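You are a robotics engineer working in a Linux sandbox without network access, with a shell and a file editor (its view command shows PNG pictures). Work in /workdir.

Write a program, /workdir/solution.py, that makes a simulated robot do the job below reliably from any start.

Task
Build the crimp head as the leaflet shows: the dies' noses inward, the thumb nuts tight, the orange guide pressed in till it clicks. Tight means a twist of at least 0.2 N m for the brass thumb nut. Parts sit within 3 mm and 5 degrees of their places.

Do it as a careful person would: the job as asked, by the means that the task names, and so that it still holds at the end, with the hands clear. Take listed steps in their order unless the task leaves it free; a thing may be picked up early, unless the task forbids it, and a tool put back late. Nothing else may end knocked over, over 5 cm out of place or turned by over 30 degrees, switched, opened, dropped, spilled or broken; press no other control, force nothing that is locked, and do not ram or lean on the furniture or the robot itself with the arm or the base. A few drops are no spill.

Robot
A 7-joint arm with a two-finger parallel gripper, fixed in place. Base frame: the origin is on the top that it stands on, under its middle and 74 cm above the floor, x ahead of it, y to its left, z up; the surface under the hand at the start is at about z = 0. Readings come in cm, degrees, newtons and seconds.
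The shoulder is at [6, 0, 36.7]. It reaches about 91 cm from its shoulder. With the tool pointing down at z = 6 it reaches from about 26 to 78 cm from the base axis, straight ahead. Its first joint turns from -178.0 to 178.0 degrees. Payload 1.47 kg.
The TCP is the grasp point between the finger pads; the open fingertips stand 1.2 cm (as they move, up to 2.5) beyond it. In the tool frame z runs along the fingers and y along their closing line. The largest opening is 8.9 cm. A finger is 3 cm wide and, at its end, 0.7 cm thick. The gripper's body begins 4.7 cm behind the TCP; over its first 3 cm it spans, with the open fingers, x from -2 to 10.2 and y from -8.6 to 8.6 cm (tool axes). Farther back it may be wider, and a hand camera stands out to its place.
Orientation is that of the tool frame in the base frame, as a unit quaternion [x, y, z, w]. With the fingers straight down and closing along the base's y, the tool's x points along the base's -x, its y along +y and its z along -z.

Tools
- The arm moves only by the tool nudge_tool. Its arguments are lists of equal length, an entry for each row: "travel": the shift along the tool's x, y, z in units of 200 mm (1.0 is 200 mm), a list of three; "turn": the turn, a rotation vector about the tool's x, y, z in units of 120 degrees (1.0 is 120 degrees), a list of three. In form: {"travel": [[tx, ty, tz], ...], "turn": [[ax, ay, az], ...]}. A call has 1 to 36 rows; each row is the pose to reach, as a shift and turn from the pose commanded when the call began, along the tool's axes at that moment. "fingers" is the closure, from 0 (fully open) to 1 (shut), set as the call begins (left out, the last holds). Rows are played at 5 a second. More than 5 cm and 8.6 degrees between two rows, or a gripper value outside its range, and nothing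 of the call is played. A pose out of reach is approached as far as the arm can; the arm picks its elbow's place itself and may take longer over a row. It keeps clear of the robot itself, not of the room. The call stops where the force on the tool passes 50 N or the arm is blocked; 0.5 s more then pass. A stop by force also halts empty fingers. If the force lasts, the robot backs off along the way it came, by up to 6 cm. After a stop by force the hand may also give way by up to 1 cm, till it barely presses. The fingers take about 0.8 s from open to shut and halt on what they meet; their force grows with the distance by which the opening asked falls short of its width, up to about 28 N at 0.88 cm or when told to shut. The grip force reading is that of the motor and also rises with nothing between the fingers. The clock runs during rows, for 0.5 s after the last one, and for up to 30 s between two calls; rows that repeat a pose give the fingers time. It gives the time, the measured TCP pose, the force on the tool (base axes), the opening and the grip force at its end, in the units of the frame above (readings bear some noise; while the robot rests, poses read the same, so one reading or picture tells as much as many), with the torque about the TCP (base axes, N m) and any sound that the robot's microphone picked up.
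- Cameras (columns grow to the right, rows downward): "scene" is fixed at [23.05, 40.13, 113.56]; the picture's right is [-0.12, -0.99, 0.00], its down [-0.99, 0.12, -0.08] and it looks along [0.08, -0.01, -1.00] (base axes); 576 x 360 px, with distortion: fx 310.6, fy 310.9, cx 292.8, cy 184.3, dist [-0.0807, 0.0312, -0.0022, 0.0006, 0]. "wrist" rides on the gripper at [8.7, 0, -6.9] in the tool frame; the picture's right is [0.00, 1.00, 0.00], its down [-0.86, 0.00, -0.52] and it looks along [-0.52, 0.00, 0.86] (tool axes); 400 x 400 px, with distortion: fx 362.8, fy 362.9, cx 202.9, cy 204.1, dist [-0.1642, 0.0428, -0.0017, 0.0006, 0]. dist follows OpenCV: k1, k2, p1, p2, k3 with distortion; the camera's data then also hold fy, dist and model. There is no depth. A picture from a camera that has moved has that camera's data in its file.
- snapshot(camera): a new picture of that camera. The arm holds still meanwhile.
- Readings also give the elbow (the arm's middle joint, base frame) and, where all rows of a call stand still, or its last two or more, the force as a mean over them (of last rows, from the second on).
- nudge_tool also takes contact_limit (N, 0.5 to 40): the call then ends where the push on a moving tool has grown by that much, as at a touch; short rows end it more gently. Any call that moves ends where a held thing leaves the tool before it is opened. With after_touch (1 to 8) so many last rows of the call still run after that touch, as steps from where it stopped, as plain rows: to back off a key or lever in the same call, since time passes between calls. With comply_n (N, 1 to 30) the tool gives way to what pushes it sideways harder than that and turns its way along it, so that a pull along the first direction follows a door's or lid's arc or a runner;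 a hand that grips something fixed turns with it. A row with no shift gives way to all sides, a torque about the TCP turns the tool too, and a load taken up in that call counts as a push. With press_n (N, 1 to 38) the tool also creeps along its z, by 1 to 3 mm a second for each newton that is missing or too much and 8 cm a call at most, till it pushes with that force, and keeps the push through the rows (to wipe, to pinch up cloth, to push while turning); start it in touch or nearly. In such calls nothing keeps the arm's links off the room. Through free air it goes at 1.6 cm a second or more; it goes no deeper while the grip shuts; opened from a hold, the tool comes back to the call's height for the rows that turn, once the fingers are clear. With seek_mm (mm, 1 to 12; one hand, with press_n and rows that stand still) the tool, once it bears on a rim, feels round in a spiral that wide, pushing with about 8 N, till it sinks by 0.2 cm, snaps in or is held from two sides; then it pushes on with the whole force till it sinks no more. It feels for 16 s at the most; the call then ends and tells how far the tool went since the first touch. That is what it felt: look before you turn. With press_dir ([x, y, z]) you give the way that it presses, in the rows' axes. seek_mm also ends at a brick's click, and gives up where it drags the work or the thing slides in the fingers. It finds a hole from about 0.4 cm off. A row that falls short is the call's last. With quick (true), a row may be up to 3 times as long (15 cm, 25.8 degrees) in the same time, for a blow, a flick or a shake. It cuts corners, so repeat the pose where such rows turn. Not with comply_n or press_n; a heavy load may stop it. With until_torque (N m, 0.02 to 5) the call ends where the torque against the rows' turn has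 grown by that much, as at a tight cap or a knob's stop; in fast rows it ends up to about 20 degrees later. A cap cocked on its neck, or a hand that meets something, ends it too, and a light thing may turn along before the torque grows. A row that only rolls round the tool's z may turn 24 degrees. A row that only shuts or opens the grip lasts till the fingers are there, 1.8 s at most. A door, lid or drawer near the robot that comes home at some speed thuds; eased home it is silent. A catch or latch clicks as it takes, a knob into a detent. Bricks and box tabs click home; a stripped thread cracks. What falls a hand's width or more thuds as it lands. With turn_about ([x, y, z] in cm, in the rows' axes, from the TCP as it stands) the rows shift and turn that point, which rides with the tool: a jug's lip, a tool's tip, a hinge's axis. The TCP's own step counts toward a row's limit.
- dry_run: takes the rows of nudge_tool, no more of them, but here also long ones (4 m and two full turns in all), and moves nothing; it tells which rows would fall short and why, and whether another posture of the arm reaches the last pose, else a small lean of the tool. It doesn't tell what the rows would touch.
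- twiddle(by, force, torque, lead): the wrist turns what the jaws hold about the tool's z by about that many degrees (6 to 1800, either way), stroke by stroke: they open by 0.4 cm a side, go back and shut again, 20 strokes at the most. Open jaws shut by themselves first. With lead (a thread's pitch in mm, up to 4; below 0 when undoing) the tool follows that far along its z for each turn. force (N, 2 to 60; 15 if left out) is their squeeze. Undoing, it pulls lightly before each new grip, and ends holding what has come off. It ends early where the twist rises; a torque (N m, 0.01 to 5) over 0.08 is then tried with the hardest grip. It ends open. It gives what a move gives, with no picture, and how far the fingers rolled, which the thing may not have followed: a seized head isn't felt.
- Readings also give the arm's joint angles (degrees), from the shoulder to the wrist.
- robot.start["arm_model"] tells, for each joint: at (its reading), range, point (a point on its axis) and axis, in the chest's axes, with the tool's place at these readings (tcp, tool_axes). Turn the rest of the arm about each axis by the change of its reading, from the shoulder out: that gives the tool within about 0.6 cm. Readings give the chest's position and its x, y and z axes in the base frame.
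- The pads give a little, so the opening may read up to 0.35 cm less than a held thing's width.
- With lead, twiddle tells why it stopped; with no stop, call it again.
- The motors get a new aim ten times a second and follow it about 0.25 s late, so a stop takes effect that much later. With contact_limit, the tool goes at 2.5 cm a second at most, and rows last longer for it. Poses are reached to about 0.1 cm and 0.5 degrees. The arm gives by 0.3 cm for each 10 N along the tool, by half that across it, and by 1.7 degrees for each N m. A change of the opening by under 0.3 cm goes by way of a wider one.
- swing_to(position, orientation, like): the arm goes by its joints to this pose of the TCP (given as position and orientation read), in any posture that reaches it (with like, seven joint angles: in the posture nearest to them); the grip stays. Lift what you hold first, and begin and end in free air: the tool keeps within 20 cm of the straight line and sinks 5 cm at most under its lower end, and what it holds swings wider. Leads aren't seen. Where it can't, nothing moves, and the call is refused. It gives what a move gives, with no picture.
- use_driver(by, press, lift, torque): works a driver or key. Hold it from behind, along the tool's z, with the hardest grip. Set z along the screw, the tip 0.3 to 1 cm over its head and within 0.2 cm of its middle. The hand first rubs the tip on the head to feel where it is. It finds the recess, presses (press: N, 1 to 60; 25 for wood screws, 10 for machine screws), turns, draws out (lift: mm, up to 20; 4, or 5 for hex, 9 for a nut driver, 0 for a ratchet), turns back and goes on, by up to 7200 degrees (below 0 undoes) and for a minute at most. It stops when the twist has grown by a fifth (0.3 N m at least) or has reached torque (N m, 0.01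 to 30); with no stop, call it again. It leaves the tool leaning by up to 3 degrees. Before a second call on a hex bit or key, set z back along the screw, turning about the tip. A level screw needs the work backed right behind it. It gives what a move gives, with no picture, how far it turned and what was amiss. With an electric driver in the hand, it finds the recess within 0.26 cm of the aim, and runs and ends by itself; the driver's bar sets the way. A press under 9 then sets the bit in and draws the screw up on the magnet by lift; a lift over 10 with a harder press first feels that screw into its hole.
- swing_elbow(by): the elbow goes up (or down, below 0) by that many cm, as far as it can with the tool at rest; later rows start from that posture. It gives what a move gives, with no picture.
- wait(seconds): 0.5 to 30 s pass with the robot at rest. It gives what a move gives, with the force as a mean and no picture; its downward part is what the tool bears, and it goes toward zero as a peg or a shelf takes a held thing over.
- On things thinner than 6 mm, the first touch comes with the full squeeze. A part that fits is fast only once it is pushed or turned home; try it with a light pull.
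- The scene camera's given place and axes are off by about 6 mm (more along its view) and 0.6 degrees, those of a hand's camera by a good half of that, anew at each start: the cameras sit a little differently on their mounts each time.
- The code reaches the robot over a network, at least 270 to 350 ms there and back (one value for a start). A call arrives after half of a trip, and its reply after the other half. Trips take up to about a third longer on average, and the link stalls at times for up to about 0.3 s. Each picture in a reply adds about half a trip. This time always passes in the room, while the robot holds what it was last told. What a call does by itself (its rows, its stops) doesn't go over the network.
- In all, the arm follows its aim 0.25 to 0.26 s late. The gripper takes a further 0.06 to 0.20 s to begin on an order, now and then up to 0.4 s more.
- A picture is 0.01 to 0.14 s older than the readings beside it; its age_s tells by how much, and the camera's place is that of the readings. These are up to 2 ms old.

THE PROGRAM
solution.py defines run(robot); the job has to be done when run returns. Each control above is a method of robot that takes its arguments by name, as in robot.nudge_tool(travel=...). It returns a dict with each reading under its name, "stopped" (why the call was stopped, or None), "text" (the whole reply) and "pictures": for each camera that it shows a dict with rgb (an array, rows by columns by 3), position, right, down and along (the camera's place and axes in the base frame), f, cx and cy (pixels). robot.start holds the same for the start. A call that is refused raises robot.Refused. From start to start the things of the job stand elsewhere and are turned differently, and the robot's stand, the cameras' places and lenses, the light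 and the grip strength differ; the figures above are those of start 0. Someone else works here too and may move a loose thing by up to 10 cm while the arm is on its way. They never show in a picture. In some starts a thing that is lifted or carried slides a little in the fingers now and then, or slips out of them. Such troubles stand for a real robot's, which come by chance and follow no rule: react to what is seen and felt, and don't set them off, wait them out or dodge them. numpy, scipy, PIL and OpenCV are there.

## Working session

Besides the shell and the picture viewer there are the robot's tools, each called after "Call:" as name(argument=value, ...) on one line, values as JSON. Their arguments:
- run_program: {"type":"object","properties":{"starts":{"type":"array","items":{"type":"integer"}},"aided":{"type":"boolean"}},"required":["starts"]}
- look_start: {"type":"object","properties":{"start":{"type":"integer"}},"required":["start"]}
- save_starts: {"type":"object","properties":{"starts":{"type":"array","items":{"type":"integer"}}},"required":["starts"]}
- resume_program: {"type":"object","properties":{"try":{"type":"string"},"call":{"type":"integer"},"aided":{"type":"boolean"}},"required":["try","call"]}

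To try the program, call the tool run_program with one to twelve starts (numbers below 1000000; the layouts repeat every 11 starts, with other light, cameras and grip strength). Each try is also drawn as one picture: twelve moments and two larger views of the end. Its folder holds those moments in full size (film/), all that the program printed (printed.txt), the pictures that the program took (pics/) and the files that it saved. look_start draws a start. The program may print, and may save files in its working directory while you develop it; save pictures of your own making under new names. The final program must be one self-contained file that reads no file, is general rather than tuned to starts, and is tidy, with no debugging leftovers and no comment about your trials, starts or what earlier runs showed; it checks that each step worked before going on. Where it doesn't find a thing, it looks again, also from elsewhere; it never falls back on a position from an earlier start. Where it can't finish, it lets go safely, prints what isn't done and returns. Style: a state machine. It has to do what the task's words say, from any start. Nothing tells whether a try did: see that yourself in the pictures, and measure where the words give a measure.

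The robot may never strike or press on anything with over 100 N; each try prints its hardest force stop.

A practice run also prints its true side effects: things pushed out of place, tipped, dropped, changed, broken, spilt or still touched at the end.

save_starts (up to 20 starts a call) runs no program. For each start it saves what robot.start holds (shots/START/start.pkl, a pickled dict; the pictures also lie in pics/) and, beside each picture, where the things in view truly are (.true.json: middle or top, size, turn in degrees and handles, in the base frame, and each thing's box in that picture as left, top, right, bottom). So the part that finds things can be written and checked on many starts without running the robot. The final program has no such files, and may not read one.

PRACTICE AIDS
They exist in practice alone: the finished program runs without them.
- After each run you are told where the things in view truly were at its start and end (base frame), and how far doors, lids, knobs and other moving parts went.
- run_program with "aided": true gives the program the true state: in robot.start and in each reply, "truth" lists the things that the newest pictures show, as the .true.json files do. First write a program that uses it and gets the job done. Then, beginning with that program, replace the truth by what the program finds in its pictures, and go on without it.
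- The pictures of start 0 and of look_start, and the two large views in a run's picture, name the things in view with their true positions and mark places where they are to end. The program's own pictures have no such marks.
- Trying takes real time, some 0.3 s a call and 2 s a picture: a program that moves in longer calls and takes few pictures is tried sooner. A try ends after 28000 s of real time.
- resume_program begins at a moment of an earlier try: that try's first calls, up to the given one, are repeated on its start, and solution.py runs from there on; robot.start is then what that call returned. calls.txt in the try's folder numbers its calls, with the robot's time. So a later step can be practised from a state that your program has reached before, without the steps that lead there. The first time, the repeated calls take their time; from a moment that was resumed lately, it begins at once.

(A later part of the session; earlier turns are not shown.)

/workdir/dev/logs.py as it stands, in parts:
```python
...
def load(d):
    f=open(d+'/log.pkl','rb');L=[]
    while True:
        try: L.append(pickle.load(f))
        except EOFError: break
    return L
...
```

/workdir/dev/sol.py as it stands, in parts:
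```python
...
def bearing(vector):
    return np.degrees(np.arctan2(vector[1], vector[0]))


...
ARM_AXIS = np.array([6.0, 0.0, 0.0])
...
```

```bash
cd /workdir && cat src/d_arm.py src/e_bench.py dev/build.sh dev/rec.py dev/rs.py dev/logs.py
```

```text
# ---------------------------------------------------------------------------------- the arm

class Kinematics:
    """The arm's model, to choose postures with the elbow up and away from the walls."""

    def __init__(self, start):
        model, chest = start['arm_model'], np.array(start['chest position'])
        self.axes = np.array(model['axis']) / np.linalg.norm(model['axis'], axis=1)[:, None]
        self.points = np.array(model['point']) + chest
        self.rest = np.array(model['at'])
        self.tool = frame(np.array(model['tcp']) + chest, np.array(model['tool_axes']).T)

    def forward(self, joints):
        pose, points, axes = np.eye(4), [], []
        for axis, point, angle in zip(self.axes, self.points, joints - self.rest):
            axes.append(pose[:3, :3] @ axis)
            points.append(carry(pose, point))
            step = turn(axis, angle)
            step[:3, 3] = point - step[:3, :3] @ point
            pose = pose @ step
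        return pose @ self.tool, np.array(points), np.array(axes)

    def posture(self, goal):
        """Joint angles for this tool pose in an easy posture, or None."""
        azimuth = bearing(goal[:3, 3] - ARM_AXIS)
        for roll in (0, 45, -45):
            joints = np.array([azimuth, 15, 0, 130, roll, 35, wrist_roll(goal)])
            for step in range(45):
                pose, points, axes = self.forward(joints)
                error = np.r_[goal[:3, 3] - pose[:3, 3], 20 * np.radians(rotation_vector(goal @ inverse(pose)))]
                if np.linalg.norm(error) < 0.02:
                    break
                slopes = np.vstack([np.cross(axes, pose[:3, 3] - points).T, 20 * axes.T])
                stiffness = np.array([0.05, 0.05, 2.0, 1e4 if joints[3] >= 179 and step > 8 else 0.05, 0.1, 0.05, 0.05])
                pull = np.radians(joints) * [0, 0, 1.0 if step < 10 else 0, 0, 0, 0, 0]
                change = np.degrees(np.linalg.solve(slopes.T @ slopes + np.diag(stiffness), slopes.T @ error - pull))
                joints += change * min(1, 20 / max(abs(change).max(), 1e-9))
                joints[3] = np.clip(joints[3], 36, 179)
            else:
                if joints[3] < 90:
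                    return None
                continue
            if joints[1] > -30 and abs(joints[2]) < 30 and abs(joints[4]) < 100 and abs(joints[6]) < 163:
                return joints
        return None


def wrist_roll(pose):
    """About the last joint's angle at this tool pose: 0 with the camera facing away from the robot."""
    return wrap(bearing(pose[:3, 3] - ARM_AXIS) - heading(pose) - 180)


def aimed_at(target, distance, yaw, pitch):
    """The tool pose at which the wrist camera sees the target from that far, pitch degrees below the level."""
    attitude = pointing_down(yaw, 58.9 - pitch)
    camera = attitude @ CAMERA_MOUNT
    return shift(target - distance * camera[:3, 2] - camera[:3, 3]) @ attitude


class Arm:
    """Moves the tool in the base frame and keeps the newest readings."""

    def __init__(self, robot):
        self.robot = robot
        self.kinematics = Kinematics(robot.start)
        self.reading = robot.start
        self.bias = np.zeros(3)
        self.mount_error = np.eye(4)

    @property
    def pose(self):
        return frame(np.array(self.reading['position']) - self.bias,
                     Rotation.from_quat(self.reading['orientation']).as_matrix())

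    @property
    def width(self):
        return self.reading['width']

    def look(self):
        data = self.robot.snapshot(camera='wrist')['pictures']['wrist']
        return Picture(data, self.width, self.mount_error)

    def swing(self, goal):
        """Goes through free air to the goal, in the easy posture. Tells whether it got there."""
        joints = self.kinematics.posture(goal)
        if joints is None:
            return False
        try:
            self.reading = self.robot.swing_to(position=(goal[:3, 3] + self.bias).tolist(), like=joints.tolist(),
                                               orientation=Rotation.from_matrix(goal[:3, :3]).as_quat().tolist())
        except self.robot.Refused:
            return False
        return not self.reading['stopped']

    def rows(self, poses):
        steps = [inverse(self.pose) @ pose for pose in poses]
        return {'travel': [(step[:3, 3] / 20).tolist() for step in steps],
                'turn': [(rotation_vector(step) / 120).tolist() for step in steps]}

    def play(self, poses, **options):
        """Plays these poses as rows. Tells whether nothing stopped the tool."""
        for first in range(0, len(poses), 36):
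            self.reading = self.robot.nudge_tool(**self.rows(poses[first:first + 36]), **options)
            if self.reading['stopped']:
                return False
        return True

    def move(self, *goals, step=3.5, **options):
        poses, start = [], self.pose
        for goal in goals:
            poses += line(start, goal, step)
            start = goal
        return self.play(poses, **options)

    def settle(self, goal, tolerance=0.03):
        """Goes to the goal, and corrects what the readings show is missing."""
        for _ in range(4):
            if not self.move(goal, goal):
                return False
            error = inverse(self.pose) @ goal
            if np.linalg.norm(error[:3, 3]) < tolerance and np.linalg.norm(rotation_vector(error)) < 0.25:
                break
        return True

    def feel_to(self, goal, limit=4.0, step=0.5):
        """Goes toward the goal until the tool touches something. Tells whether it arrived untouched."""
        return self.move(goal, step=step, contact_limit=limit)

    def set_opening(self, width):
        self.play([self.pose], fingers=float(np.clip(1 - width / OPEN, 0, 1)))


def line(start, goal, step):
    """Poses on the straight way to the goal, turning the way round that the last joint allows."""
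    swing = wrap(bearing(goal[:3, 3] - ARM_AXIS) - bearing(start[:3, 3] - ARM_AXIS))
    spin = swing + wrist_roll(start) - wrist_roll(goal)
    if abs(wrap(spin)) < 12:
        spin = wrap(spin)
    rest = rotation_vector(inverse(turn(Z, spin) @ start) @ goal)
    way = goal[:3, 3] - start[:3, 3]
    count = int(np.ceil(max(np.linalg.norm(way) / step, (abs(spin) + np.linalg.norm(rest)) / 7.5, 1)))
    attitude = frame(np.zeros(3), start[:3, :3])
    return [shift(start[:3, 3] + share * way) @ turn(Z, share * spin) @ attitude @ twist(np.r_[0, 0, 0, share * rest])
            for share in np.arange(1, count + 1) / count]


# ---------------------------------------------------------------------------------- the bench

class Bench:
    """A map of where the bench is bare, and of where something tall may stand on it or beside it."""
    REACH, STEP, LOW_THINGS = 105, 0.5, 1.8

    def __init__(self, pictures, housing, bodies):
        self.level = housing[2, 3]
        self.ground = level_grid(ARM_AXIS, self.REACH, self.STEP, self.level)
        green, showy = np.zeros(self.ground.shape[:2]), np.full(self.ground.shape[:2], np.nan)
        for picture in pictures:
            colours, unseen = picture.colours, np.where(picture.fingers, np.nan, 0)
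            covered = np.any([picture.cover_of(solids, pose, grow=4) for solids, pose in bodies], axis=0)
            usual = np.average(picture.light, weights=colours['bench'] + 1e-6)
            striking = np.maximum(ramp(picture.light / usual, 0.75, 1.0), colours['blue'])
            green = np.fmax(green, picture.sample(np.maximum(colours['bench'], covered) + unseen, self.ground, np.nan))
            showy = np.fmin(showy, picture.sample(cv2.dilate(striking, disc(6)) + unseen, self.ground, np.nan))
        patches, _ = ndimage.label(cv2.morphologyEx(np.uint8(green > 0.5), cv2.MORPH_OPEN, disc(2)))
        bare = patches == self.at(patches, housing[:3, 3])
        patches, _ = ndimage.label(~bare)
        areas = np.bincount(patches.ravel())[patches] * self.STEP ** 2
        bare |= areas < 4
        beyond = ~bare & (areas > 350)
        self.room = ndimage.distance_transform_edt(bare) * self.STEP
        self.cluttered = np.float32(~bare)
        self.hazard = cv2.GaussianBlur(np.float32(beyond * (0.08 + np.nan_to_num(showy, nan=0.5))), (0, 0), 3)

    def at(self, layer, points):
        cells = np.rint((points[..., :2] - self.ground[0, 0, :2]) / self.STEP).astype(int).clip(0, len(layer) - 1)
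        return layer[cells[..., 1], cells[..., 0]]


#!/bin/bash
# usage: build.sh [extra files appended]
cd /workdir; cat src/[a-z]_*.py > dev/sol.py; cat dev/sol.py "$@" > solution.py


class Recorder:
    """Development only: logs every call and reply."""
    def __init__(s,robot):
        import pickle; s._r=robot; s.start=robot.start; s.Refused=robot.Refused; s._f=open('log.pkl','wb'); pickle.dump(('start',{},robot.start),s._f); s.n=0
    def __getattr__(s,name):
        import pickle
        def call(**k):
            s.n+=1
            try: r=getattr(s._r,name)(**k)
            except s._r.Refused as e:
                print('   [%d] REFUSED'%s.n,name,e); pickle.dump((name,k,{'refused':str(e)}),s._f); raise
            pickle.dump((name,k,r),s._f); s._f.flush()
            odd=[l for l in r['text'].split('\n') if not l.startswith(('time','position','orientation','wrist_force','torque:','width','finger_force','joint','elbow','chest','taken','stops so far','every row','mean force'))]
            if odd: print('   [%d] %s t=%s p=%s w=%s F=%s:'%(s.n,name,r.get('time'),r.get('position'),r.get('width'),r.get('wrist_force')),' | '.join(odd).replace("the force on the tool changed by as much as was asked; the commanded pose now lies on the row's line, as far along as the tool got",'touch'))
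            return r
        return call


def resumed(robot,folder):
    import pickle
    np.set_printoptions(precision=2,suppress=True)
    first=pickle.load(open('/workdir/runs/%s/log.pkl'%folder,'rb'))[2]
    robot=Recorder(robot);robot.start=dict(robot.start)
    for k in ('arm_model','chest position'): robot.start.setdefault(k,first[k])
    arm=Arm(robot)
    h,arm.mount_error,arm.bias=pickle.load(open('/workdir/runs/%s/cal.pkl'%folder,'rb'))
    def say(*a,what=None):
        t=''
        if what:
            t=[(x['centre'],x['yaw'],x['tilt']) for x in robot._r.snapshot(camera='wrist')['truth'] if what in x['name'] and np.linalg.norm(np.subtract(x['centre'],arm.pose[:3,3]))<5]
        r=arm.reading
        print(robot.n,*a,'t',r['time'],'p',arm.pose[:3,3],'tilt %.1f'%(180-tilt(arm.pose)),'w',arm.width,'F',r.get('mean force',r['wrist_force']),'T',r['torque'],'J',r['joint angles'][2::2],t)
    return robot,arm,h,say
import pickle,sys,numpy as np,cv2
sys.path.insert(0,'/workdir/dev')
def load(d):
    f=open(d+'/log.pkl','rb');L=[]
    while True:
        try: L.append(pickle.load(f))
        except EOFError: break
    return L
def shots(L):
    "list of (data,width,truth,index)"
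    out=[];w=L[0][2]['width']
    for i,(n,k,r) in enumerate(L):
        if 'width' in r: w=r['width']
        if n=='snapshot' and 'wrist' in r.get('pictures',{}): out.append((r['pictures']['wrist'],w,r.get('truth'),i))
    return out
def mont(ims,cols,path,scale=1):
    ims=[np.ascontiguousarray(np.clip(i,0,255).astype(np.uint8)) for i in ims]
    h=max(i.shape[0] for i in ims);w=max(i.shape[1] for i in ims)
    ims=[np.pad(i,((0,h-i.shape[0]),(0,w-i.shape[1]),(0,0))) for i in ims]
    while len(ims)%cols: ims.append(ims[0]*0)
    m=np.vstack([np.hstack(ims[i:i+cols]) for i in range(0,len(ims),cols)])
    if scale!=1: m=cv2.resize(m,None,fx=scale,fy=scale,interpolation=cv2.INTER_CUBIC if scale>1 else cv2.INTER_AREA)
    cv2.imwrite(path,m[:,:,::-1])
def overlay(p,kind,pose,known=(),half=None,size=320):
    from sol import visible_edges,carry
    c=p.project(carry(pose,kind.middle));half=half or int(1.25*kind.radius*p.scale_at(pose[:3,3]))+6
    z=size/(2*half);M=np.c_[z*np.eye(2),size/2-z*c]
    im=cv2.warpAffine(np.uint8(255*(p.rgb/255)**.7),M,(size,size),flags=cv2.INTER_CUBIC)
    pts,_=visible_edges(p,kind,pose,known)
    for q in (p.project(carry(pose,pts))-c)*z+size/2: cv2.circle(im,tuple(np.int32(q*16)),16,(255,0,255),-1,cv2.LINE_AA,4)
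    return im
def label(im,*t):
    im=np.ascontiguousarray(np.uint8(np.clip(im,0,255)))
    for i,s in enumerate(t): cv2.putText(im,str(s),(3,14+16*i),0,.5,(255,255,0),1,cv2.LINE_AA)
    return im
```

```bash
cd /workdir && cat dev/ex4.py dev/ex5.py dev/ex3.py dev/t_sur.py dev/t_hand.py
```

```text
def run(robot):
    np.set_printoptions(precision=2,suppress=True)
    robot=Recorder(robot);arm=Arm(robot)
    things=list(robot.start['truth'])
    scene=Picture(robot.start['pictures']['scene'])
    h,m=spot_housing(scene,(35,10),50,.3)
    arm.move(raised(arm.pose,max(0,36-arm.pose[2,3])))
    az=bearing(h[:3,3]-ARM_AXIS)
    arm.swing(aimed_at(h[:3,3],46,az+180,72))
    p=arm.look();h,m=spot_housing(p,h[:2,3],25,.2)
    az=bearing(h[:3,3]-ARM_AXIS);P=[];B=[]
    for dy,d,e in [(180,21,83),(90,19,59),(-80,21,48),(-150,30,66)]:
        arm.swing(aimed_at(h[:3,3]+DECK*Z,d,az+dy,e));P.append(arm.look());B.append(arm.pose[:3,3]-P[-1].tool[:3,3])
        if len(P)==1: h,m=spot_housing(P[0],h[:2,3],3,.1,False)
    h,e,sh=calibrate(P,h);h=orient_housing(P,h);print('CAL',h[:3,3],heading(h),e[:3,3],rotation_vector(e),sh,np.mean(B,0))
    arm.mount_error=e;arm.bias=np.mean(B,0)
    import pickle;pickle.dump((h,e,arm.bias),open('cal.pkl','wb'))
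    z0=h[2,3]
    def say(*a): print(robot.n,*a,'p',arm.pose[:3,3],'w',arm.width,'F',arm.reading['wrist_force'],'T',arm.reading['torque'],'g',arm.reading['finger_force'])
    def fetch(t,yaw,width,tipz,back=0,lean=0,opening=None):
        c=np.array(t['centre'],float);c[2]=z0
        part=shift(c)@turn(Z,t['yaw'])
        if 'die' in t['name']: part=part@shift(.42,0,0)
        g=shift(carry(part,[back,0,tipz]))@pointing_down(yaw,lean)@shift(0,0,-fingertip(width))
        assert arm.swing(raised(g,10))
        arm.set_opening(opening or width+1.5)
        arm.move(raised(g,3.5));arm.look()
        arm.feel_to(g);arm.settle(g)
        arm.set_opening(0);say('gripped',t['name']);arm.look()
        grip=inverse(arm.pose)@part
        arm.move(raised(g,4));arm.look()
        return grip
    def place(grip,goal,depth,**k):
        tool=goal@inverse(grip)
        H=max(14,tool[2,3]+depth+1)
        if not arm.move(raised(arm.pose,H-arm.pose[2,3]),raised(tool,H-tool[2,3]),raised(tool,depth+.6)): say('LOST');return
        arm.settle(raised(tool,depth+.6));arm.look()
        arm.feel_to(raised(tool,-.6),step=.25);say('touch at',(arm.pose@grip)[2,3]-z0);arm.look()
        return tool
    def release(width):
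        arm.set_opening(width);say('opened');arm.look()
        arm.move(raised(arm.pose,3),step=1);arm.look();arm.move(raised(arm.pose,8))
    def get(n): return [t for t in things if n in t['name']]
    def azi(t): return bearing(np.array(t['centre'])-ARM_AXIS)
    t=get('bush')[0]
    grip=fetch(t,azi(t)+180,2.0,1.4)
    pose=arm.pose@grip
    place(grip,h@shift(0,0,2.2)@turn(Z,heading(pose)-heading(h)),1.2);release(2.6)
    free=list(SLOT_ANGLES)
    for t in get('die'):
        flip=min((0,180),key=lambda f:abs(wrap(azi(t)-t['yaw']-f-180)))
        lean=0
        if np.hypot(t['centre'][0]-6,t['centre'][1])>70: lean=-5
        grip=fetch(t,t['yaw']+flip,1.2,2.15,back=.45,lean=lean)
        a=min(free,key=lambda a:abs(wrist_roll(h@turn(Z,a)@shift(2.95,0,2.2)@inverse(grip))));free.remove(a)
        print('slot',a,'flip',flip)
        place(grip,h@turn(Z,a)@shift(2.95,0,2.2),1.2);release(1.6)
    arm.swing(aimed_at(h[:3,3]+DECK*Z,21,az+180,83));arm.look()
    t=get('cover')[0]
    arm.swing(aimed_at(np.array(t['centre']),24,azi(t)+180,80));arm.set_opening(OPEN);arm.look()
    grip=fetch(t,azi(t)+180,2.8,.8)
    a=min((60,180,300),key=lambda a:abs(wrist_roll(h@turn(Z,a)@inverse(grip))))
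    place(grip,h@turn(Z,a)@shift(0,0,SHOULDER),1.7);release(4)
    for t,s in zip(get('nut'),STUDS):
        grip=fetch(t,azi(t)+180,2.6,.4)
        goal=shift(carry(h,s+SHOULDER*Z+.5*Z))@turn(Z,az+180-heading(inverse(grip)))
        place(grip,goal,1.2)
        for i in range(2):
            arm.reading=robot.twiddle(by=1440,lead=1,torque=.3);say('tw');arm.look()
        release(4)
    t=get('guide')[0]
    grip=fetch(t,azi(t)+180,2.2,1.2)
    place(grip,h@shift(0,0,SHOULDER+2.15-1)@turn(Z,heading(arm.pose@grip)-heading(h)),1.2)
    for f in (10,20,30):
        arm.play([arm.pose]*10,press_n=f);say('press',f,(arm.pose@grip)[2,3]-z0);arm.look()
    release(4)
    arm.swing(aimed_at(h[:3,3]+DECK*Z,25,az+180,50));arm.look()


def run(robot):
    import time
    robot,arm,h,say=resumed(robot,'009_start22')
    top=arm.pose
    arm.move(raised(top,-.5)@turn(Z,-90));say('near',what='nut')
    arm.play([arm.pose]*10,press_n=5,comply_n=2);say('press',what='nut')
    p=arm.pose
    arm.play([p@turn(Z,a) for a in range(15,181,15)],press_n=6,comply_n=2);say('turn',what='nut')
    p=arm.pose
    arm.feel_to(raised(p,.4),3,.1);say('pull',what='nut')
    arm.set_opening(3.4)
    z=arm.pose[2,3]
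    s=carry(h,STUDS[0]);az=bearing(s-ARM_AXIS)
    arm.move(shift(s[0],s[1],z+.15)@pointing_down(az+180));say('centred',what='nut')
    for i in range(5):
        arm.reading=robot.twiddle(by=1800,lead=1,torque=.35);say('tw',what='nut');arm.look()
        if arm.reading['stopped']: break
    print(arm.reading['text'])
    arm.move(shift(arm.pose[:3,3])@pointing_down(az+180));say('centred',what='nut')
    arm.set_opening(0);say('grip')
    for i in range(3):
        p=arm.pose
        arm.play([p@turn(Z,a) for a in range(1,12)],until_torque=.3);say('check',what='nut');print(arm.reading['text'][-300:])
def run(robot):
    np.set_printoptions(precision=2,suppress=True)
    robot=Recorder(robot);arm=Arm(robot)
    scene=Picture(robot.start['pictures']['scene'])
    h,m=spot_housing(scene,(35,10),50,.3)
    if m<.7:
        g=level_grid((35,10),60,2,0).reshape(-1,3);r=np.linalg.norm(g-ARM_AXIS,axis=1);g=g[(scene.sample(scene.greenness,g)>.16)&(r>25)&(r<75)]
        h=shift(ARM_AXIS+38*spoke(bearing(np.median(g,0)-ARM_AXIS)))
    arm.move(raised(arm.pose,max(0,36-arm.pose[2,3])))
    az=bearing(h[:3,3]-ARM_AXIS)
    print(m,h[:3,3],arm.swing(aimed_at(h[:3,3],46,az+180,72)),arm.reading['joint angles'])
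    p=arm.look();h,m=spot_housing(p,h[:2,3],25,.2);print(m,h[:3,3])
    az=bearing(h[:3,3]-ARM_AXIS);P=[]
    for dy,d,e in [(180,21,83),(90,19,59),(-80,21,48),(-150,30,66)]:
        print(arm.swing(aimed_at(h[:3,3]+DECK*Z,d,az+dy,e)),arm.reading['joint angles'],arm.reading['time']);P.append(arm.look());print(arm.pose[:3,3]-P[-1].tool[:3,3],rotation_vector(inverse(arm.pose)@P[-1].tool))
    h,e,sh=calibrate(P,h);h=orient_housing(P,h);print('CAL',h[:3,3],heading(h),e[:3,3],rotation_vector(e),sh)
    for r,da,d,e in [(24,-24,48,65),(46,-22,45,85),(68,-14,44,90),(68,14,44,90),(46,22,45,85),(24,24,48,65)]:
        print(arm.swing(aimed_at(ARM_AXIS+r*spoke(az+da),d,az+da+180,e)),arm.reading['joint angles'],arm.reading['time']);arm.look()
import sys,time;sys.path.insert(0,'dev')
from logs import *
from sol import *
np.set_printoptions(precision=2,suppress=True)
D=pickle.load(open('dev/survey.pkl','rb'))
K={'die':DIE,'nut':NUT,'bush':BUSH,'guide':GUIDE,'cover':COVER}
ims=[];out={}
for s,d in D.items():
    t0=time.time()
    P=[Picture(x,w,d['e']) for x,w in d['shots']]
    g=white_balance(P[1:5],d['h'])
    for p in P:p.grey=g
    tr=[(K[t['name'].split()[-1]],shift(*t['centre'][:2],0)@turn(Z,t['yaw'])@shift(.42*('die' in t['name']),0,0)) for t in d['truth'] if t['name'].split()[-1] in K]
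    known=[(HOUSING,d['h'])]
    F=read_bench(P[:1]+P[5:],d['h'][2,3],known);good=[];bad=[];keep=[]
    for q in F:
        kk,tp=min(tr,key=lambda t:gap(t[1],q.pose))
        if kk is q.kind and gap(tp,q.pose)<1: good.append((q.match,gap(tp,q.pose),abs(wrap(heading(tp)-heading(q.pose),kk.symmetry)) if kk.symmetry else 0));keep.append(q)
        else: bad.append((q.kind.name,round(q.match,2),q.middle))
    good=np.array(good);t1=time.time()
    B=Bench(P,d['h'],known+[q.body for q in keep])
    print(s,len(good),'min match %.2f gap %.2f yaw %.1f'%(good[:,0].min(),good[:,1].max(),good[:,2].max()),bad,'%.1f %.1f'%(t1-t0,time.time()-t1))
    im=np.dstack([255*B.hazard.clip(0,1),120*(1-B.cluttered),200*B.cluttered*(B.hazard<.01)]).astype(np.uint8).copy()
    for q in keep: cv2.circle(im,tuple(np.int32((q.middle[:2]-B.ground[0,0,:2])*2)),int(q.kind.radius*2),(255,255,255),1)
    for t in d['truth']:
        if t['name']=='leaflet':
            c=carry(shift(t['centre'])@turn(Z,t['yaw']),np.array([[-1,-1,0],[1,-1,0],[1,1,0],[-1,1,0]])*t['size']/2)
            cv2.polylines(im,[np.int32((c[:,:2]-B.ground[0,0,:2])*2)],True,(0,255,255))
    ims.append(label(im[110:390,160:][::-1],s))
    out[s]=dict(parts=[(KINDS.index(q.kind),q.pose) for q in keep])
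pickle.dump(out,open('dev/parts.pkl','wb'))
mont(ims,4,'view/a.png',1.6)
import sys,time;sys.path.insert(0,'dev')
from logs import *
from sol import *
np.set_printoptions(precision=2,suppress=True)
L=load('runs/009_start22');h,e,b=pickle.load(open('runs/009_start22/cal.pkl','rb'))
S={i:Picture(d,w,e) for d,w,t,i in shots(L)}
g=white_balance([S[i] for i in (5,7,9,11)],h)
for p in S.values():p.grey=g
ims=[]
for k,ids in [(BUSH,(15,22,24,30))]+[(DIE,(i,i+7,i+9,i+15)) for i in range(41,172,26)]+[(COVER,(202,209,211,217)),(NUT,(228,235,237,243)),(NUT,(258,265,267,273)),(NUT,(288,295,297,302)),(GUIDE,(317,324,326,332))]:
    p=S[ids[0]];c=np.r_[S[ids[1]].tool[:2,3],h[2,3]]
    F=find_parts(p,k,c,5,[(HOUSING,h)])
    q=max(F,key=lambda q:q.match)
    if k is COVER:
        q.pose=max((refine([p],k,q.pose@turn(Z,a),[.3,.3,0,0,0,5]) for a in range(0,120,4)),key=lambda r:r[1])[0]
    pose,sh=refine([p],k,q.pose,[.5,.5,0,0,0,10*bool(k.symmetry)],reach=.3)
    t=S[ids[1]].tool;o=inverse(t)@pose
    line='%5s m%.2f e%.2f %s'%(k.name[-5:],q.match,sh,o[:3,3]);ims.append(label(overlay(p,k,pose),ids[0]))
    p=S[ids[1]];pose,sh=refine([p],k,pose,[.3,.3,0,0,0,5*bool(k.symmetry)],reach=.2);o=inverse(p.tool)@pose
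    line+=' | e%.2f %s %.1f'%(sh,o[:3,3],heading(pose)-heading(p.tool));ims.append(label(overlay(p,k,pose),ids[1]))
    for i in ids[2:]:
        p=S[i];pose,sh=refine([p],k,p.tool@o,[.3,.1,.3,0,5,0],reach=.2,axes=p.tool);d=inverse(p.tool)@pose
        line+=' | e%.2f %s %.1f'%(sh,d[:3,3]-o[:3,3],rotation_vector(d@inverse(o))[1])
    ims.append(label(overlay(p,k,pose),i))
    print(line)
mont(ims,6,'view/a.png',.9)
```

View /workdir/start0/pics/000_scene.png

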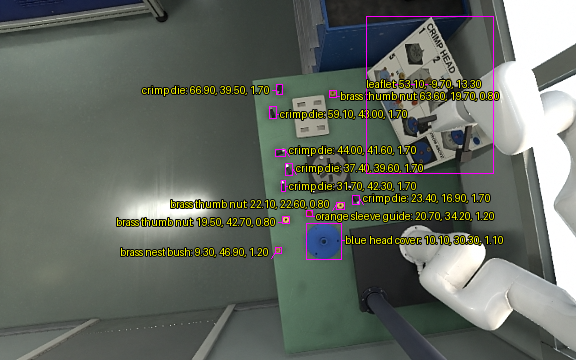

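```bash
cd /workdir && ls runs/009_start22 runs/008_start11; cat runs/008_start11/printed.txt | cut -c1-230 | head -70; nproc; free -g
```

```text
runs/008_start11:
cal.pkl
calls.txt
film
film.png
log.pkl
pics
printed.txt
solution.py

runs/009_start22:
cal.pkl
calls.txt
film
film.png
log.pkl
pics
printed.txt
solution.py
CAL [31.41 27.54  0.02] -152.22444657060998 [-0.01 -0.23  0.04] [-0.68  0.17  0.17] 0.22395833333333334 [0.07 0.02 0.02]
   [13] nudge_tool t=23.4 p=[9.26, 46.92, 13.93] w=3.47 F=[-0.4, 0.5, -0.1]: mean force: [0.05, 0.17, -0.06]
   [21] nudge_tool t=33.8 p=[9.27, 46.9, 3.91] w=1.96 F=[0.5, 0.6, 0.0]: mean force: [-0.09, 0.02, 0.07]
21 gripped brass nest bush p [ 9.2  46.88  3.89] w 1.96 F [0.5, 0.6, 0.0] T [-0.01, -0.01, -0.03] g 27.5
   [25] nudge_tool t=38.7 p=[25.09, 33.0, 15.97] w=0.0 F=[2.6, -2.7, -0.1]: heard: thud | stopped in row 11: the held thing left the tool; the commanded pose is now the measured one
   [26] nudge_tool t=40.4 p=[29.81, 28.93, 9.46] w=0.15 F=[-0.4, 0.1, 0.4]: stopped in row 5: the force on the tool passed its limit at 50 N (the readings are from after the stop); the commanded pose is now the measured one
   [28] nudge_tool t=42.1 p=[29.78, 28.96, 9.49] w=0.0 F=[0.0, 0.2, 1.5]: stopped in row 2: touch
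28 touch at 5.580077852476882 p [29.71 28.94  9.47] w 0.0 F [0.0, 0.2, 1.5] T [-0.01, 0.0, -0.03] g 0.0
   [30] nudge_tool t=43.9 p=[29.78, 28.96, 9.48] w=2.61 F=[-0.5, -0.2, -0.3]: mean force: [-1.26, 0.08, 0.92]
30 opened p [29.71 28.94  9.46] w 2.61 F [-0.5, -0.2, -0.3] T [-0.01, 0.06, 0.01] g 0.0
   [36] nudge_tool t=51.5 p=[58.34, 42.81, 14.63] w=2.71 F=[0.2, -0.7, 0.4]: mean force: [-0.1, -0.15, -0.08]
   [44] nudge_tool t=61.9 p=[58.4, 42.81, 4.69] w=1.22 F=[0.6, -0.5, 0.5]: mean force: [0.03, -0.16, -0.14]
44 gripped crimp die p [58.33 42.79  4.67] w 1.22 F [0.6, -0.5, 0.5] T [-0.01, -0.04, 0.03] g 27.8
slot 0.0 flip 0
   [54] nudge_tool t=75.0 p=[28.52, 25.97, 8.1] w=1.22 F=[0.6, -2.0, -0.2]: stopped in row 5: touch
54 touch at 3.409018904231975 p [28.45 25.95  8.08] w 1.22 F [0.6, -2.0, -0.2] T [-0.1, 0.04, -0.02] g 27.5
   [56] nudge_tool t=76.7 p=[28.65, 26.09, 8.09] w=1.56 F=[-0.1, 0.2, 0.3]: mean force: [-0.24, -1.17, 0.17]
56 opened p [28.58 26.07  8.07] w 1.56 F [-0.1, 0.2, 0.3] T [-0.01, 0.02, 0.03] g 0.1
   [62] nudge_tool t=83.5 p=[30.95, 42.31, 14.69] w=2.77 F=[-0.4, 0.5, 0.3]: mean force: [0.19, -0.01, 0.21]
   [70] nudge_tool t=93.7 p=[30.95, 42.36, 4.75] w=1.23 F=[-0.6, 0.3, -0.3]: mean force: [0.17, 0.06, 0.07]
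70 gripped crimp die p [30.88 42.34  4.73] w 1.23 F [-0.6, 0.3, -0.3] T [0.02, -0.01, 0.0] g 27.8
slot 60.0 flip 0
   [80] nudge_tool t=107.1 p=[31.31, 24.24, 8.11] w=1.23 F=[-0.4, 0.4, 0.9]: stopped in row 4: touch
80 touch at 3.3583082231130676 p [31.24 24.22  8.09] w 1.23 F [-0.4, 0.4, 0.9] T [0.03, 0.03, 0.06] g 27.6
   [82] nudge_tool t=108.8 p=[31.3, 24.23, 8.11] w=1.56 F=[-0.3, 0.0, 0.0]: mean force: [0.17, 0.01, -0.01]
82 opened p [31.23 24.21  8.09] w 1.56 F [-0.3, 0.0, 0.0] T [-0.04, 0.01, -0.04] g 0.2
   [88] nudge_tool t=117.0 p=[67.58, 39.21, 14.66] w=2.74 F=[0.0, 0.0, 0.3]: mean force: [-0.14, -0.07, 0.14]
   [96] nudge_tool t=127.5 p=[67.54, 39.25, 4.64] w=1.21 F=[0.0, -0.2, 0.3]: mean force: [0.09, 0.16, -0.14]
96 gripped crimp die p [67.47 39.23  4.62] w 1.21 F [0.0, -0.2, 0.3] T [0.01, 0.01, 0.0] g 28.2
slot 180.0 flip 180
   [100] nudge_tool t=132.5 p=[47.26, 33.17, 15.93] w=0.01 F=[-0.3, 1.1, 0.1]: heard: thud | stopped in row 11: the held thing left the tool; the commanded pose is now the measured one
106 touch at 1.6805851595864258 p [34.21 29.02  6.3 ] w 0.01 F [0.3, -0.6, 0.8] T [0.03, 0.01, 0.02] g 23.0
   [108] nudge_tool t=143.1 p=[34.26, 29.05, 6.32] w=1.57 F=[-0.5, 0.0, -0.4]: mean force: [0.02, 0.32, -0.18]
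108 opened p [34.19 29.03  6.3 ] w 1.57 F [-0.5, 0.0, -0.4] T [0.03, -0.01, 0.03] g 0.1
   [114] nudge_tool t=150.4 p=[43.84, 42.49, 14.66] w=2.68 F=[-0.1, 0.3, 0.4]: mean force: [0.14, -0.14, -0.24]
   [122] nudge_tool t=160.8 p=[43.84, 42.41, 4.68] w=1.21 F=[-0.3, -0.1, 0.4]: mean force: [-0.01, 0.31, 0.42]
122 gripped crimp die p [43.77 42.39  4.66] w 1.21 F [-0.3, -0.1, 0.4] T [0.0, 0.04, -0.03] g 28.2
slot 240.0 flip 180
   [132] nudge_tool t=172.8 p=[31.65, 31.0, 8.08] w=1.21 F=[-0.6, -0.2, 1.0]: stopped in row 5: touch
132 touch at 3.39911427394797 p [31.58 30.98  8.06] w 1.21 F [-0.6, -0.2, 1.0] T [-0.02, 0.05, -0.02] g 27.7
   [134] nudge_tool t=174.7 p=[31.62, 30.9, 8.09] w=1.64 F=[-0.3, -0.1, 0.0]: mean force: [-0.03, 0.01, 0.2]
134 opened p [31.55 30.88  8.07] w 1.64 F [-0.3, -0.1, 0.0] T [-0.04, 0.02, -0.01] g 0.1
   [140] nudge_tool t=182.2 p=[36.68, 39.32, 14.71] w=2.74 F=[0.0, 0.3, -0.2]: mean force: [0.25, 0.15, 0.07]
   [148] nudge_tool t=192.4 p=[36.68, 39.33, 4.66] w=1.21 F=[-1.0, 0.9, 0.4]: mean force: [-0.01, 0.04, -0.27]
148 gripped crimp die p [36.61 39.31  4.64] w 1.21 F [-1.0, 0.9, 0.4] T [0.03, 0.02, -0.02] g 27.9
slot 300.0 flip 0
   [158] nudge_tool t=205.0 p=[28.65, 29.41, 7.89] w=1.21 F=[-0.9, 1.1, -0.1]: stopped in row 6: touch
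158 touch at 3.230821167458764 p [28.58 29.39  7.87] w 1.21 F [-0.9, 1.1, -0.1] T [0.03, 0.02, 0.03] g 28.2
   [160] nudge_tool t=206.8 p=[28.64, 29.4, 7.88] w=1.64 F=[0.1, -0.3, 0.0]: mean force: [0.01, 0.12, 0.07]
160 opened p [28.57 29.38  7.86] w 1.64 F [0.1, -0.3, 0.0] T [0.02, -0.02, 0.0] g 0.0
   [166] nudge_tool t=213.9 p=[24.24, 17.26, 14.71] w=2.76 F=[-0.4, -0.1, -0.3]: mean force: [-0.18, 0.08, -0.36]
   [174] nudge_tool t=224.1 p=[24.33, 17.2, 4.67] w=1.21 F=[-0.5, 0.7, -1.1]: mean force: [-0.14, 0.3, 0.31]
174 gripped crimp die p [24.26 17.18  4.65] w 1.21 F [-0.5, 0.7, -1.1] T [0.03, 0.03, -0.02] g 28.4
slot 120.0 flip 180
   [184] nudge_tool t=236.6 p=[34.45, 25.73, 8.07] w=1.21 F=[0.5, 0.5, 0.5]: stopped in row 4: touch
184 touch at 3.399237624000878 p [34.38 25.71  8.05] w 1.21 F [0.5, 0.5, 0.5] T [0.01, 0.01, 0.02] g 28.1
   [186] nudge_tool t=238.2 p=[34.36, 25.73, 8.08] w=1.63 F=[0.1, -0.1, -0.2]: mean force: [0.09, 0.08, 0.04]
186 opened p [34.29 25.71  8.06] w 1.63 F [0.1, -0.1, -0.2] T [0.03, 0.0, -0.03] g 0.1
   [193] REFUSED swing_to it found no way there; nothing moved
   [194] nudge_tool t=247.2 p=[29.55, 25.99, 14.35] w=8.88 F=[0.0, -0.4, -0.3]: mean force: [-0.02, 0.03, 0.1]
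   [197] nudge_tool t=250.9 p=[10.16, 30.3, 13.31] w=4.36 F=[-0.2, -0.6, 0.5]: mean force: [-0.12, -0.17, -0.02]
   [205] nudge_tool t=260.9 p=[10.18, 30.33, 3.34] w=2.79 F=[-0.5, 1.3, 0.3]: mean force: [-0.07, 0.23, 0.74]
205 gripped blue head cover p [10.11 30.31  3.32] w 2.79 F [-0.5, 1.3, 0.3] T [-0.06, -0.02, 0.01] g 27.9
2
               total        used        free      shared  buff/cache   available
Mem:               3           0           3           0           0           3
Swap:              0           0           0
```

```bash
cd /workdir && cat > dev/t2.py <<'E'
import sys;sys.path.insert(0,'dev')
from logs import *
from sol import *
np.set_printoptions(precision=1,suppress=True)
D=pickle.load(open('dev/survey.pkl','rb'))
for s,d in D.items():
    h=d['h']
    print(s,'housing r %.0f az %.0f'%(np.linalg.norm(h[:2,3]-[6,0]),bearing(h[:3,3]-ARM_AXIS)))
    print('   ',' '.join('%s r%.0f a%.0f d%.0f'%(t['name'].split()[-1],np.linalg.norm(np.array(t['centre'][:2])-[6,0]),bearing(np.array(t['centre'])-ARM_AXIS),np.linalg.norm(np.array(t['centre'][:2])-h[:2,3])) for t in d['truth']))
print(d['truth'])
E
python3 dev/t2.py
```

```text
11 housing r 38 az 41
    bush r47 a86 d34 die r68 a39 d30 die r49 a59 d18 die r73 a33 d35 die r56 a48 d19 die r51 a52 d15 die r24 a44 d14 cover r31 a82 d25 nut r61 a19 d29 nut r28 a55 d13 nut r45 a72 d24 guide r37 a67 d17 leaflet r48 a-12 d39 bottle r83 a-3 d62 lid r83 a-3 d62
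12 housing r 34 az 0
    bush r24 a39 d22 die r52 a22 d24 die r50 a13 d18 die r69 a-12 d37 die r58 a-15 d26 die r68 a9 d35 die r47 a23 d20 cover r18 a-1 d16 nut r50 a-8 d17 nut r46 a-2 d12 nut r39 a23 d15 guide r42 a15 d12 leaflet r38 a-41 d25 bottle r93 a-19 d62 lid r93 a-19 d62
13 housing r 39 az 7
    bush r49 a-5 d14 die r48 a21 d14 die r73 a11 d34 die r42 a24 d12 die r71 a16 d33 die r35 a30 d15 die r44 a-7 d12 cover r15 a20 d25 nut r77 a19 d39 nut r38 a-10 d12 nut r37 a43 d23 guide r30 a1 d10 leaflet r43 a-37 d31 bottle r96 a-15 d62
47 housing r 41 az 44
    bush r56 a62 d21 die r71 a57 d32 die r45 a68 d18 die r74 a51 d34 die r50 a51 d11 die r76 a57 d38 die r64 a32 d25 cover r18 a17 d26 nut r49 a65 d18 nut r58 a37 d18 nut r60 a58 d23 guide r27 a55 d15 leaflet r61 a16 d32 bottle r100 a27 d62
15 housing r 40 az 14
    bush r27 a8 d14 die r61 a28 d24 die r77 a23 d38 die r37 a-5 d13 die r73 a9 d33 die r65 a1 d28 die r59 a-5 d25 cover r19 a39 d24 nut r55 a6 d17 nut r71 a22 d31 nut r51 a29 d16 guide r32 a35 d15 leaflet r33 a-37 d32
16 housing r 39 az 31
    bush r53 a36 d14 die r50 a14 d17 die r51 a42 d14 die r32 a50 d14 die r53 a47 d19 die r62 a35 d23 die r26 a22 d14 cover r16 a37 d23 nut r48 a56 d21 nut r76 a31 d37 nut r75 a26 d36 guide r42 a54 d17 leaflet r44 a-6 d26 bottle r89 a-6 d62
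17 housing r 35 az 16
    bush r41 a48 d22 die r61 a27 d27 die r65 a24 d31 die r52 a27 d18 die r31 a-12 d17 die r40 a33 d12 die r34 a37 d12 cover r18 a28 d19 nut r37 a-11 d17 nut r33 a62 d27 nut r55 a-2 d25 guide r45 a30 d14 leaflet r41 a-32 d32
18 housing r 35 az 35
    bush r44 a46 d12 die r56 a46 d23 die r36 a57 d14 die r66 a31 d30 die r39 a8 d18 die r71 a36 d36 die r55 a7 d29 cover r29 a82 d26 nut r62 a35 d27 nut r63 a41 d28 nut r73 a31 d38 guide r45 a23 d12 leaflet r36 a-15 d30 bottle r84 a-7 d62
41 housing r 36 az 36
    bush r44 a52 d13 die r66 a39 d30 die r50 a58 d21 die r36 a59 d14 die r47 a29 d12 die r58 a34 d22 die r52 a24 d19 cover r21 a7 d20 nut r71 a48 d36 nut r43 a60 d18 nut r22 a62 d19 guide r17 a44 d20 leaflet r49 a-4 d32 bottle r97 a23 d62 lid r97 a23 d62
20 housing r 42 az 36
    bush r44 a19 d13 die r76 a27 d35 die r37 a23 d10 die r53 a41 d12 die r60 a47 d21 die r73 a32 d31 die r28 a35 d14 cover r32 a73 d25 nut r48 a18 d16 nut r78 a35 d36 nut r53 a53 d18 guide r29 a96 d37 leaflet r38 a-1 d26 bottle r88 a-3 d62
21 housing r 40 az 30
    bush r47 a12 d16 die r49 a50 d17 die r67 a6 d35 die r30 a52 d16 die r56 a45 d21 die r34 a8 d15 die r43 a8 d16 cover r18 a43 d22 nut r53 a39 d15 nut r29 a23 d12 nut r42 a58 d20 guide r44 a42 d9 leaflet r42 a-15 d31 bottle r89 a-6 d62 lid r89 a-6 d62
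[{'name': 'brass nest bush', 'centre': [52.5, 9.6, 1.2], 'size': [2.0, 2.0, 2.3], 'yaw': -99.0, 'tilt': 0, 'foot_top_z': [0.0, 2.3]}, {'name': 'crimp die', 'centre': [37.7, 37.2, 1.7], 'size': [3.6, 1.2, 3.4], 'yaw': 106.0, 'tilt': 0, 'foot_top_z': [0.0, 3.4]}, {'name': 'crimp die', 'centre': [72.5, 7.4, 1.7], 'size': [3.6, 1.2, 3.4], 'yaw': 28.0, 'tilt': 0, 'foot_top_z': [0.0, 3.4]}, {'name': 'crimp die', 'centre': [24.2, 23.6, 1.7], 'size': [3.6, 1.2, 3.4], 'yaw': -139.0, 'tilt': 0, 'foot_top_z': [0.0, 3.4]}, {'name': 'crimp die', 'centre': [46.2, 39.6, 1.7], 'size': [3.6, 1.2, 3.4], 'yaw': 1.0, 'tilt': 0, 'foot_top_z': [0.0, 3.4]}, {'name': 'crimp die', 'centre': [39.9, 4.9, 1.7], 'size': [3.6, 1.2, 3.4], 'yaw': 6.0, 'tilt': 0, 'foot_top_z': [0.0, 3.4]}, {'name': 'crimp die', 'centre': [48.7, 6.2, 1.7], 'size': [3.6, 1.2, 3.4], 'yaw': 4.0, 'tilt': 0, 'foot_top_z': [0.0, 3.4]}, {'name': 'blue head cover', 'centre': [19.1, 12.2, 1.1], 'size': [12.8, 12.8, 2.2], 'yaw': -165.0, 'tilt': 0, 'foot_top_z': [0.0, 2.2]}, {'name': 'brass thumb nut', 'centre': [47.2, 33.6, 0.8], 'size': [2.6, 2.6, 1.6], 'yaw': -39.0, 'tilt': 0, 'foot_top_z': [0.0, 1.6]}, {'name': 'brass thumb nut', 'centre': [32.5, 11.0, 0.8], 'size': [2.6, 2.6, 1.6], 'yaw': 75.0, 'tilt': 0, 'foot_top_z': [0.0, 1.6]}, {'name': 'brass thumb nut', 'centre': [28.4, 36.1, 0.8], 'size': [2.6, 2.6, 1.6], 'yaw': -59.0, 'tilt': 0, 'foot_top_z': [0.0, 1.6]}, {'name': 'orange sleeve guide', 'centre': [38.8, 29.3, 1.2], 'size': [2.2, 2.2, 2.4], 'yaw': 73.0, 'tilt': 0, 'foot_top_z': [0.0, 2.4]}, {'name': 'leaflet', 'centre': [46.1, -10.7, 13.3], 'size': [42.0, 19.3, 26.5], 'yaw': -179.0, 'tilt': 0, 'foot_top_z': [0.0, 26.5]}, {'name': 'motor oil bottle', 'centre': [94.0, -10.0, 33.2], 'size': [11.7, 5.8, 22.3], 'yaw': -170.0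, 'tilt': 0, 'foot_top_z': [22.0, 44.3]}, {'name': 'lid', 'centre': [94.0, -10.0, 43.6], 'size': [4.0, 4.0, 2.2], 'yaw': -170.0, 'tilt': 0, 'foot_top_z': [42.5, 44.7]}]
```

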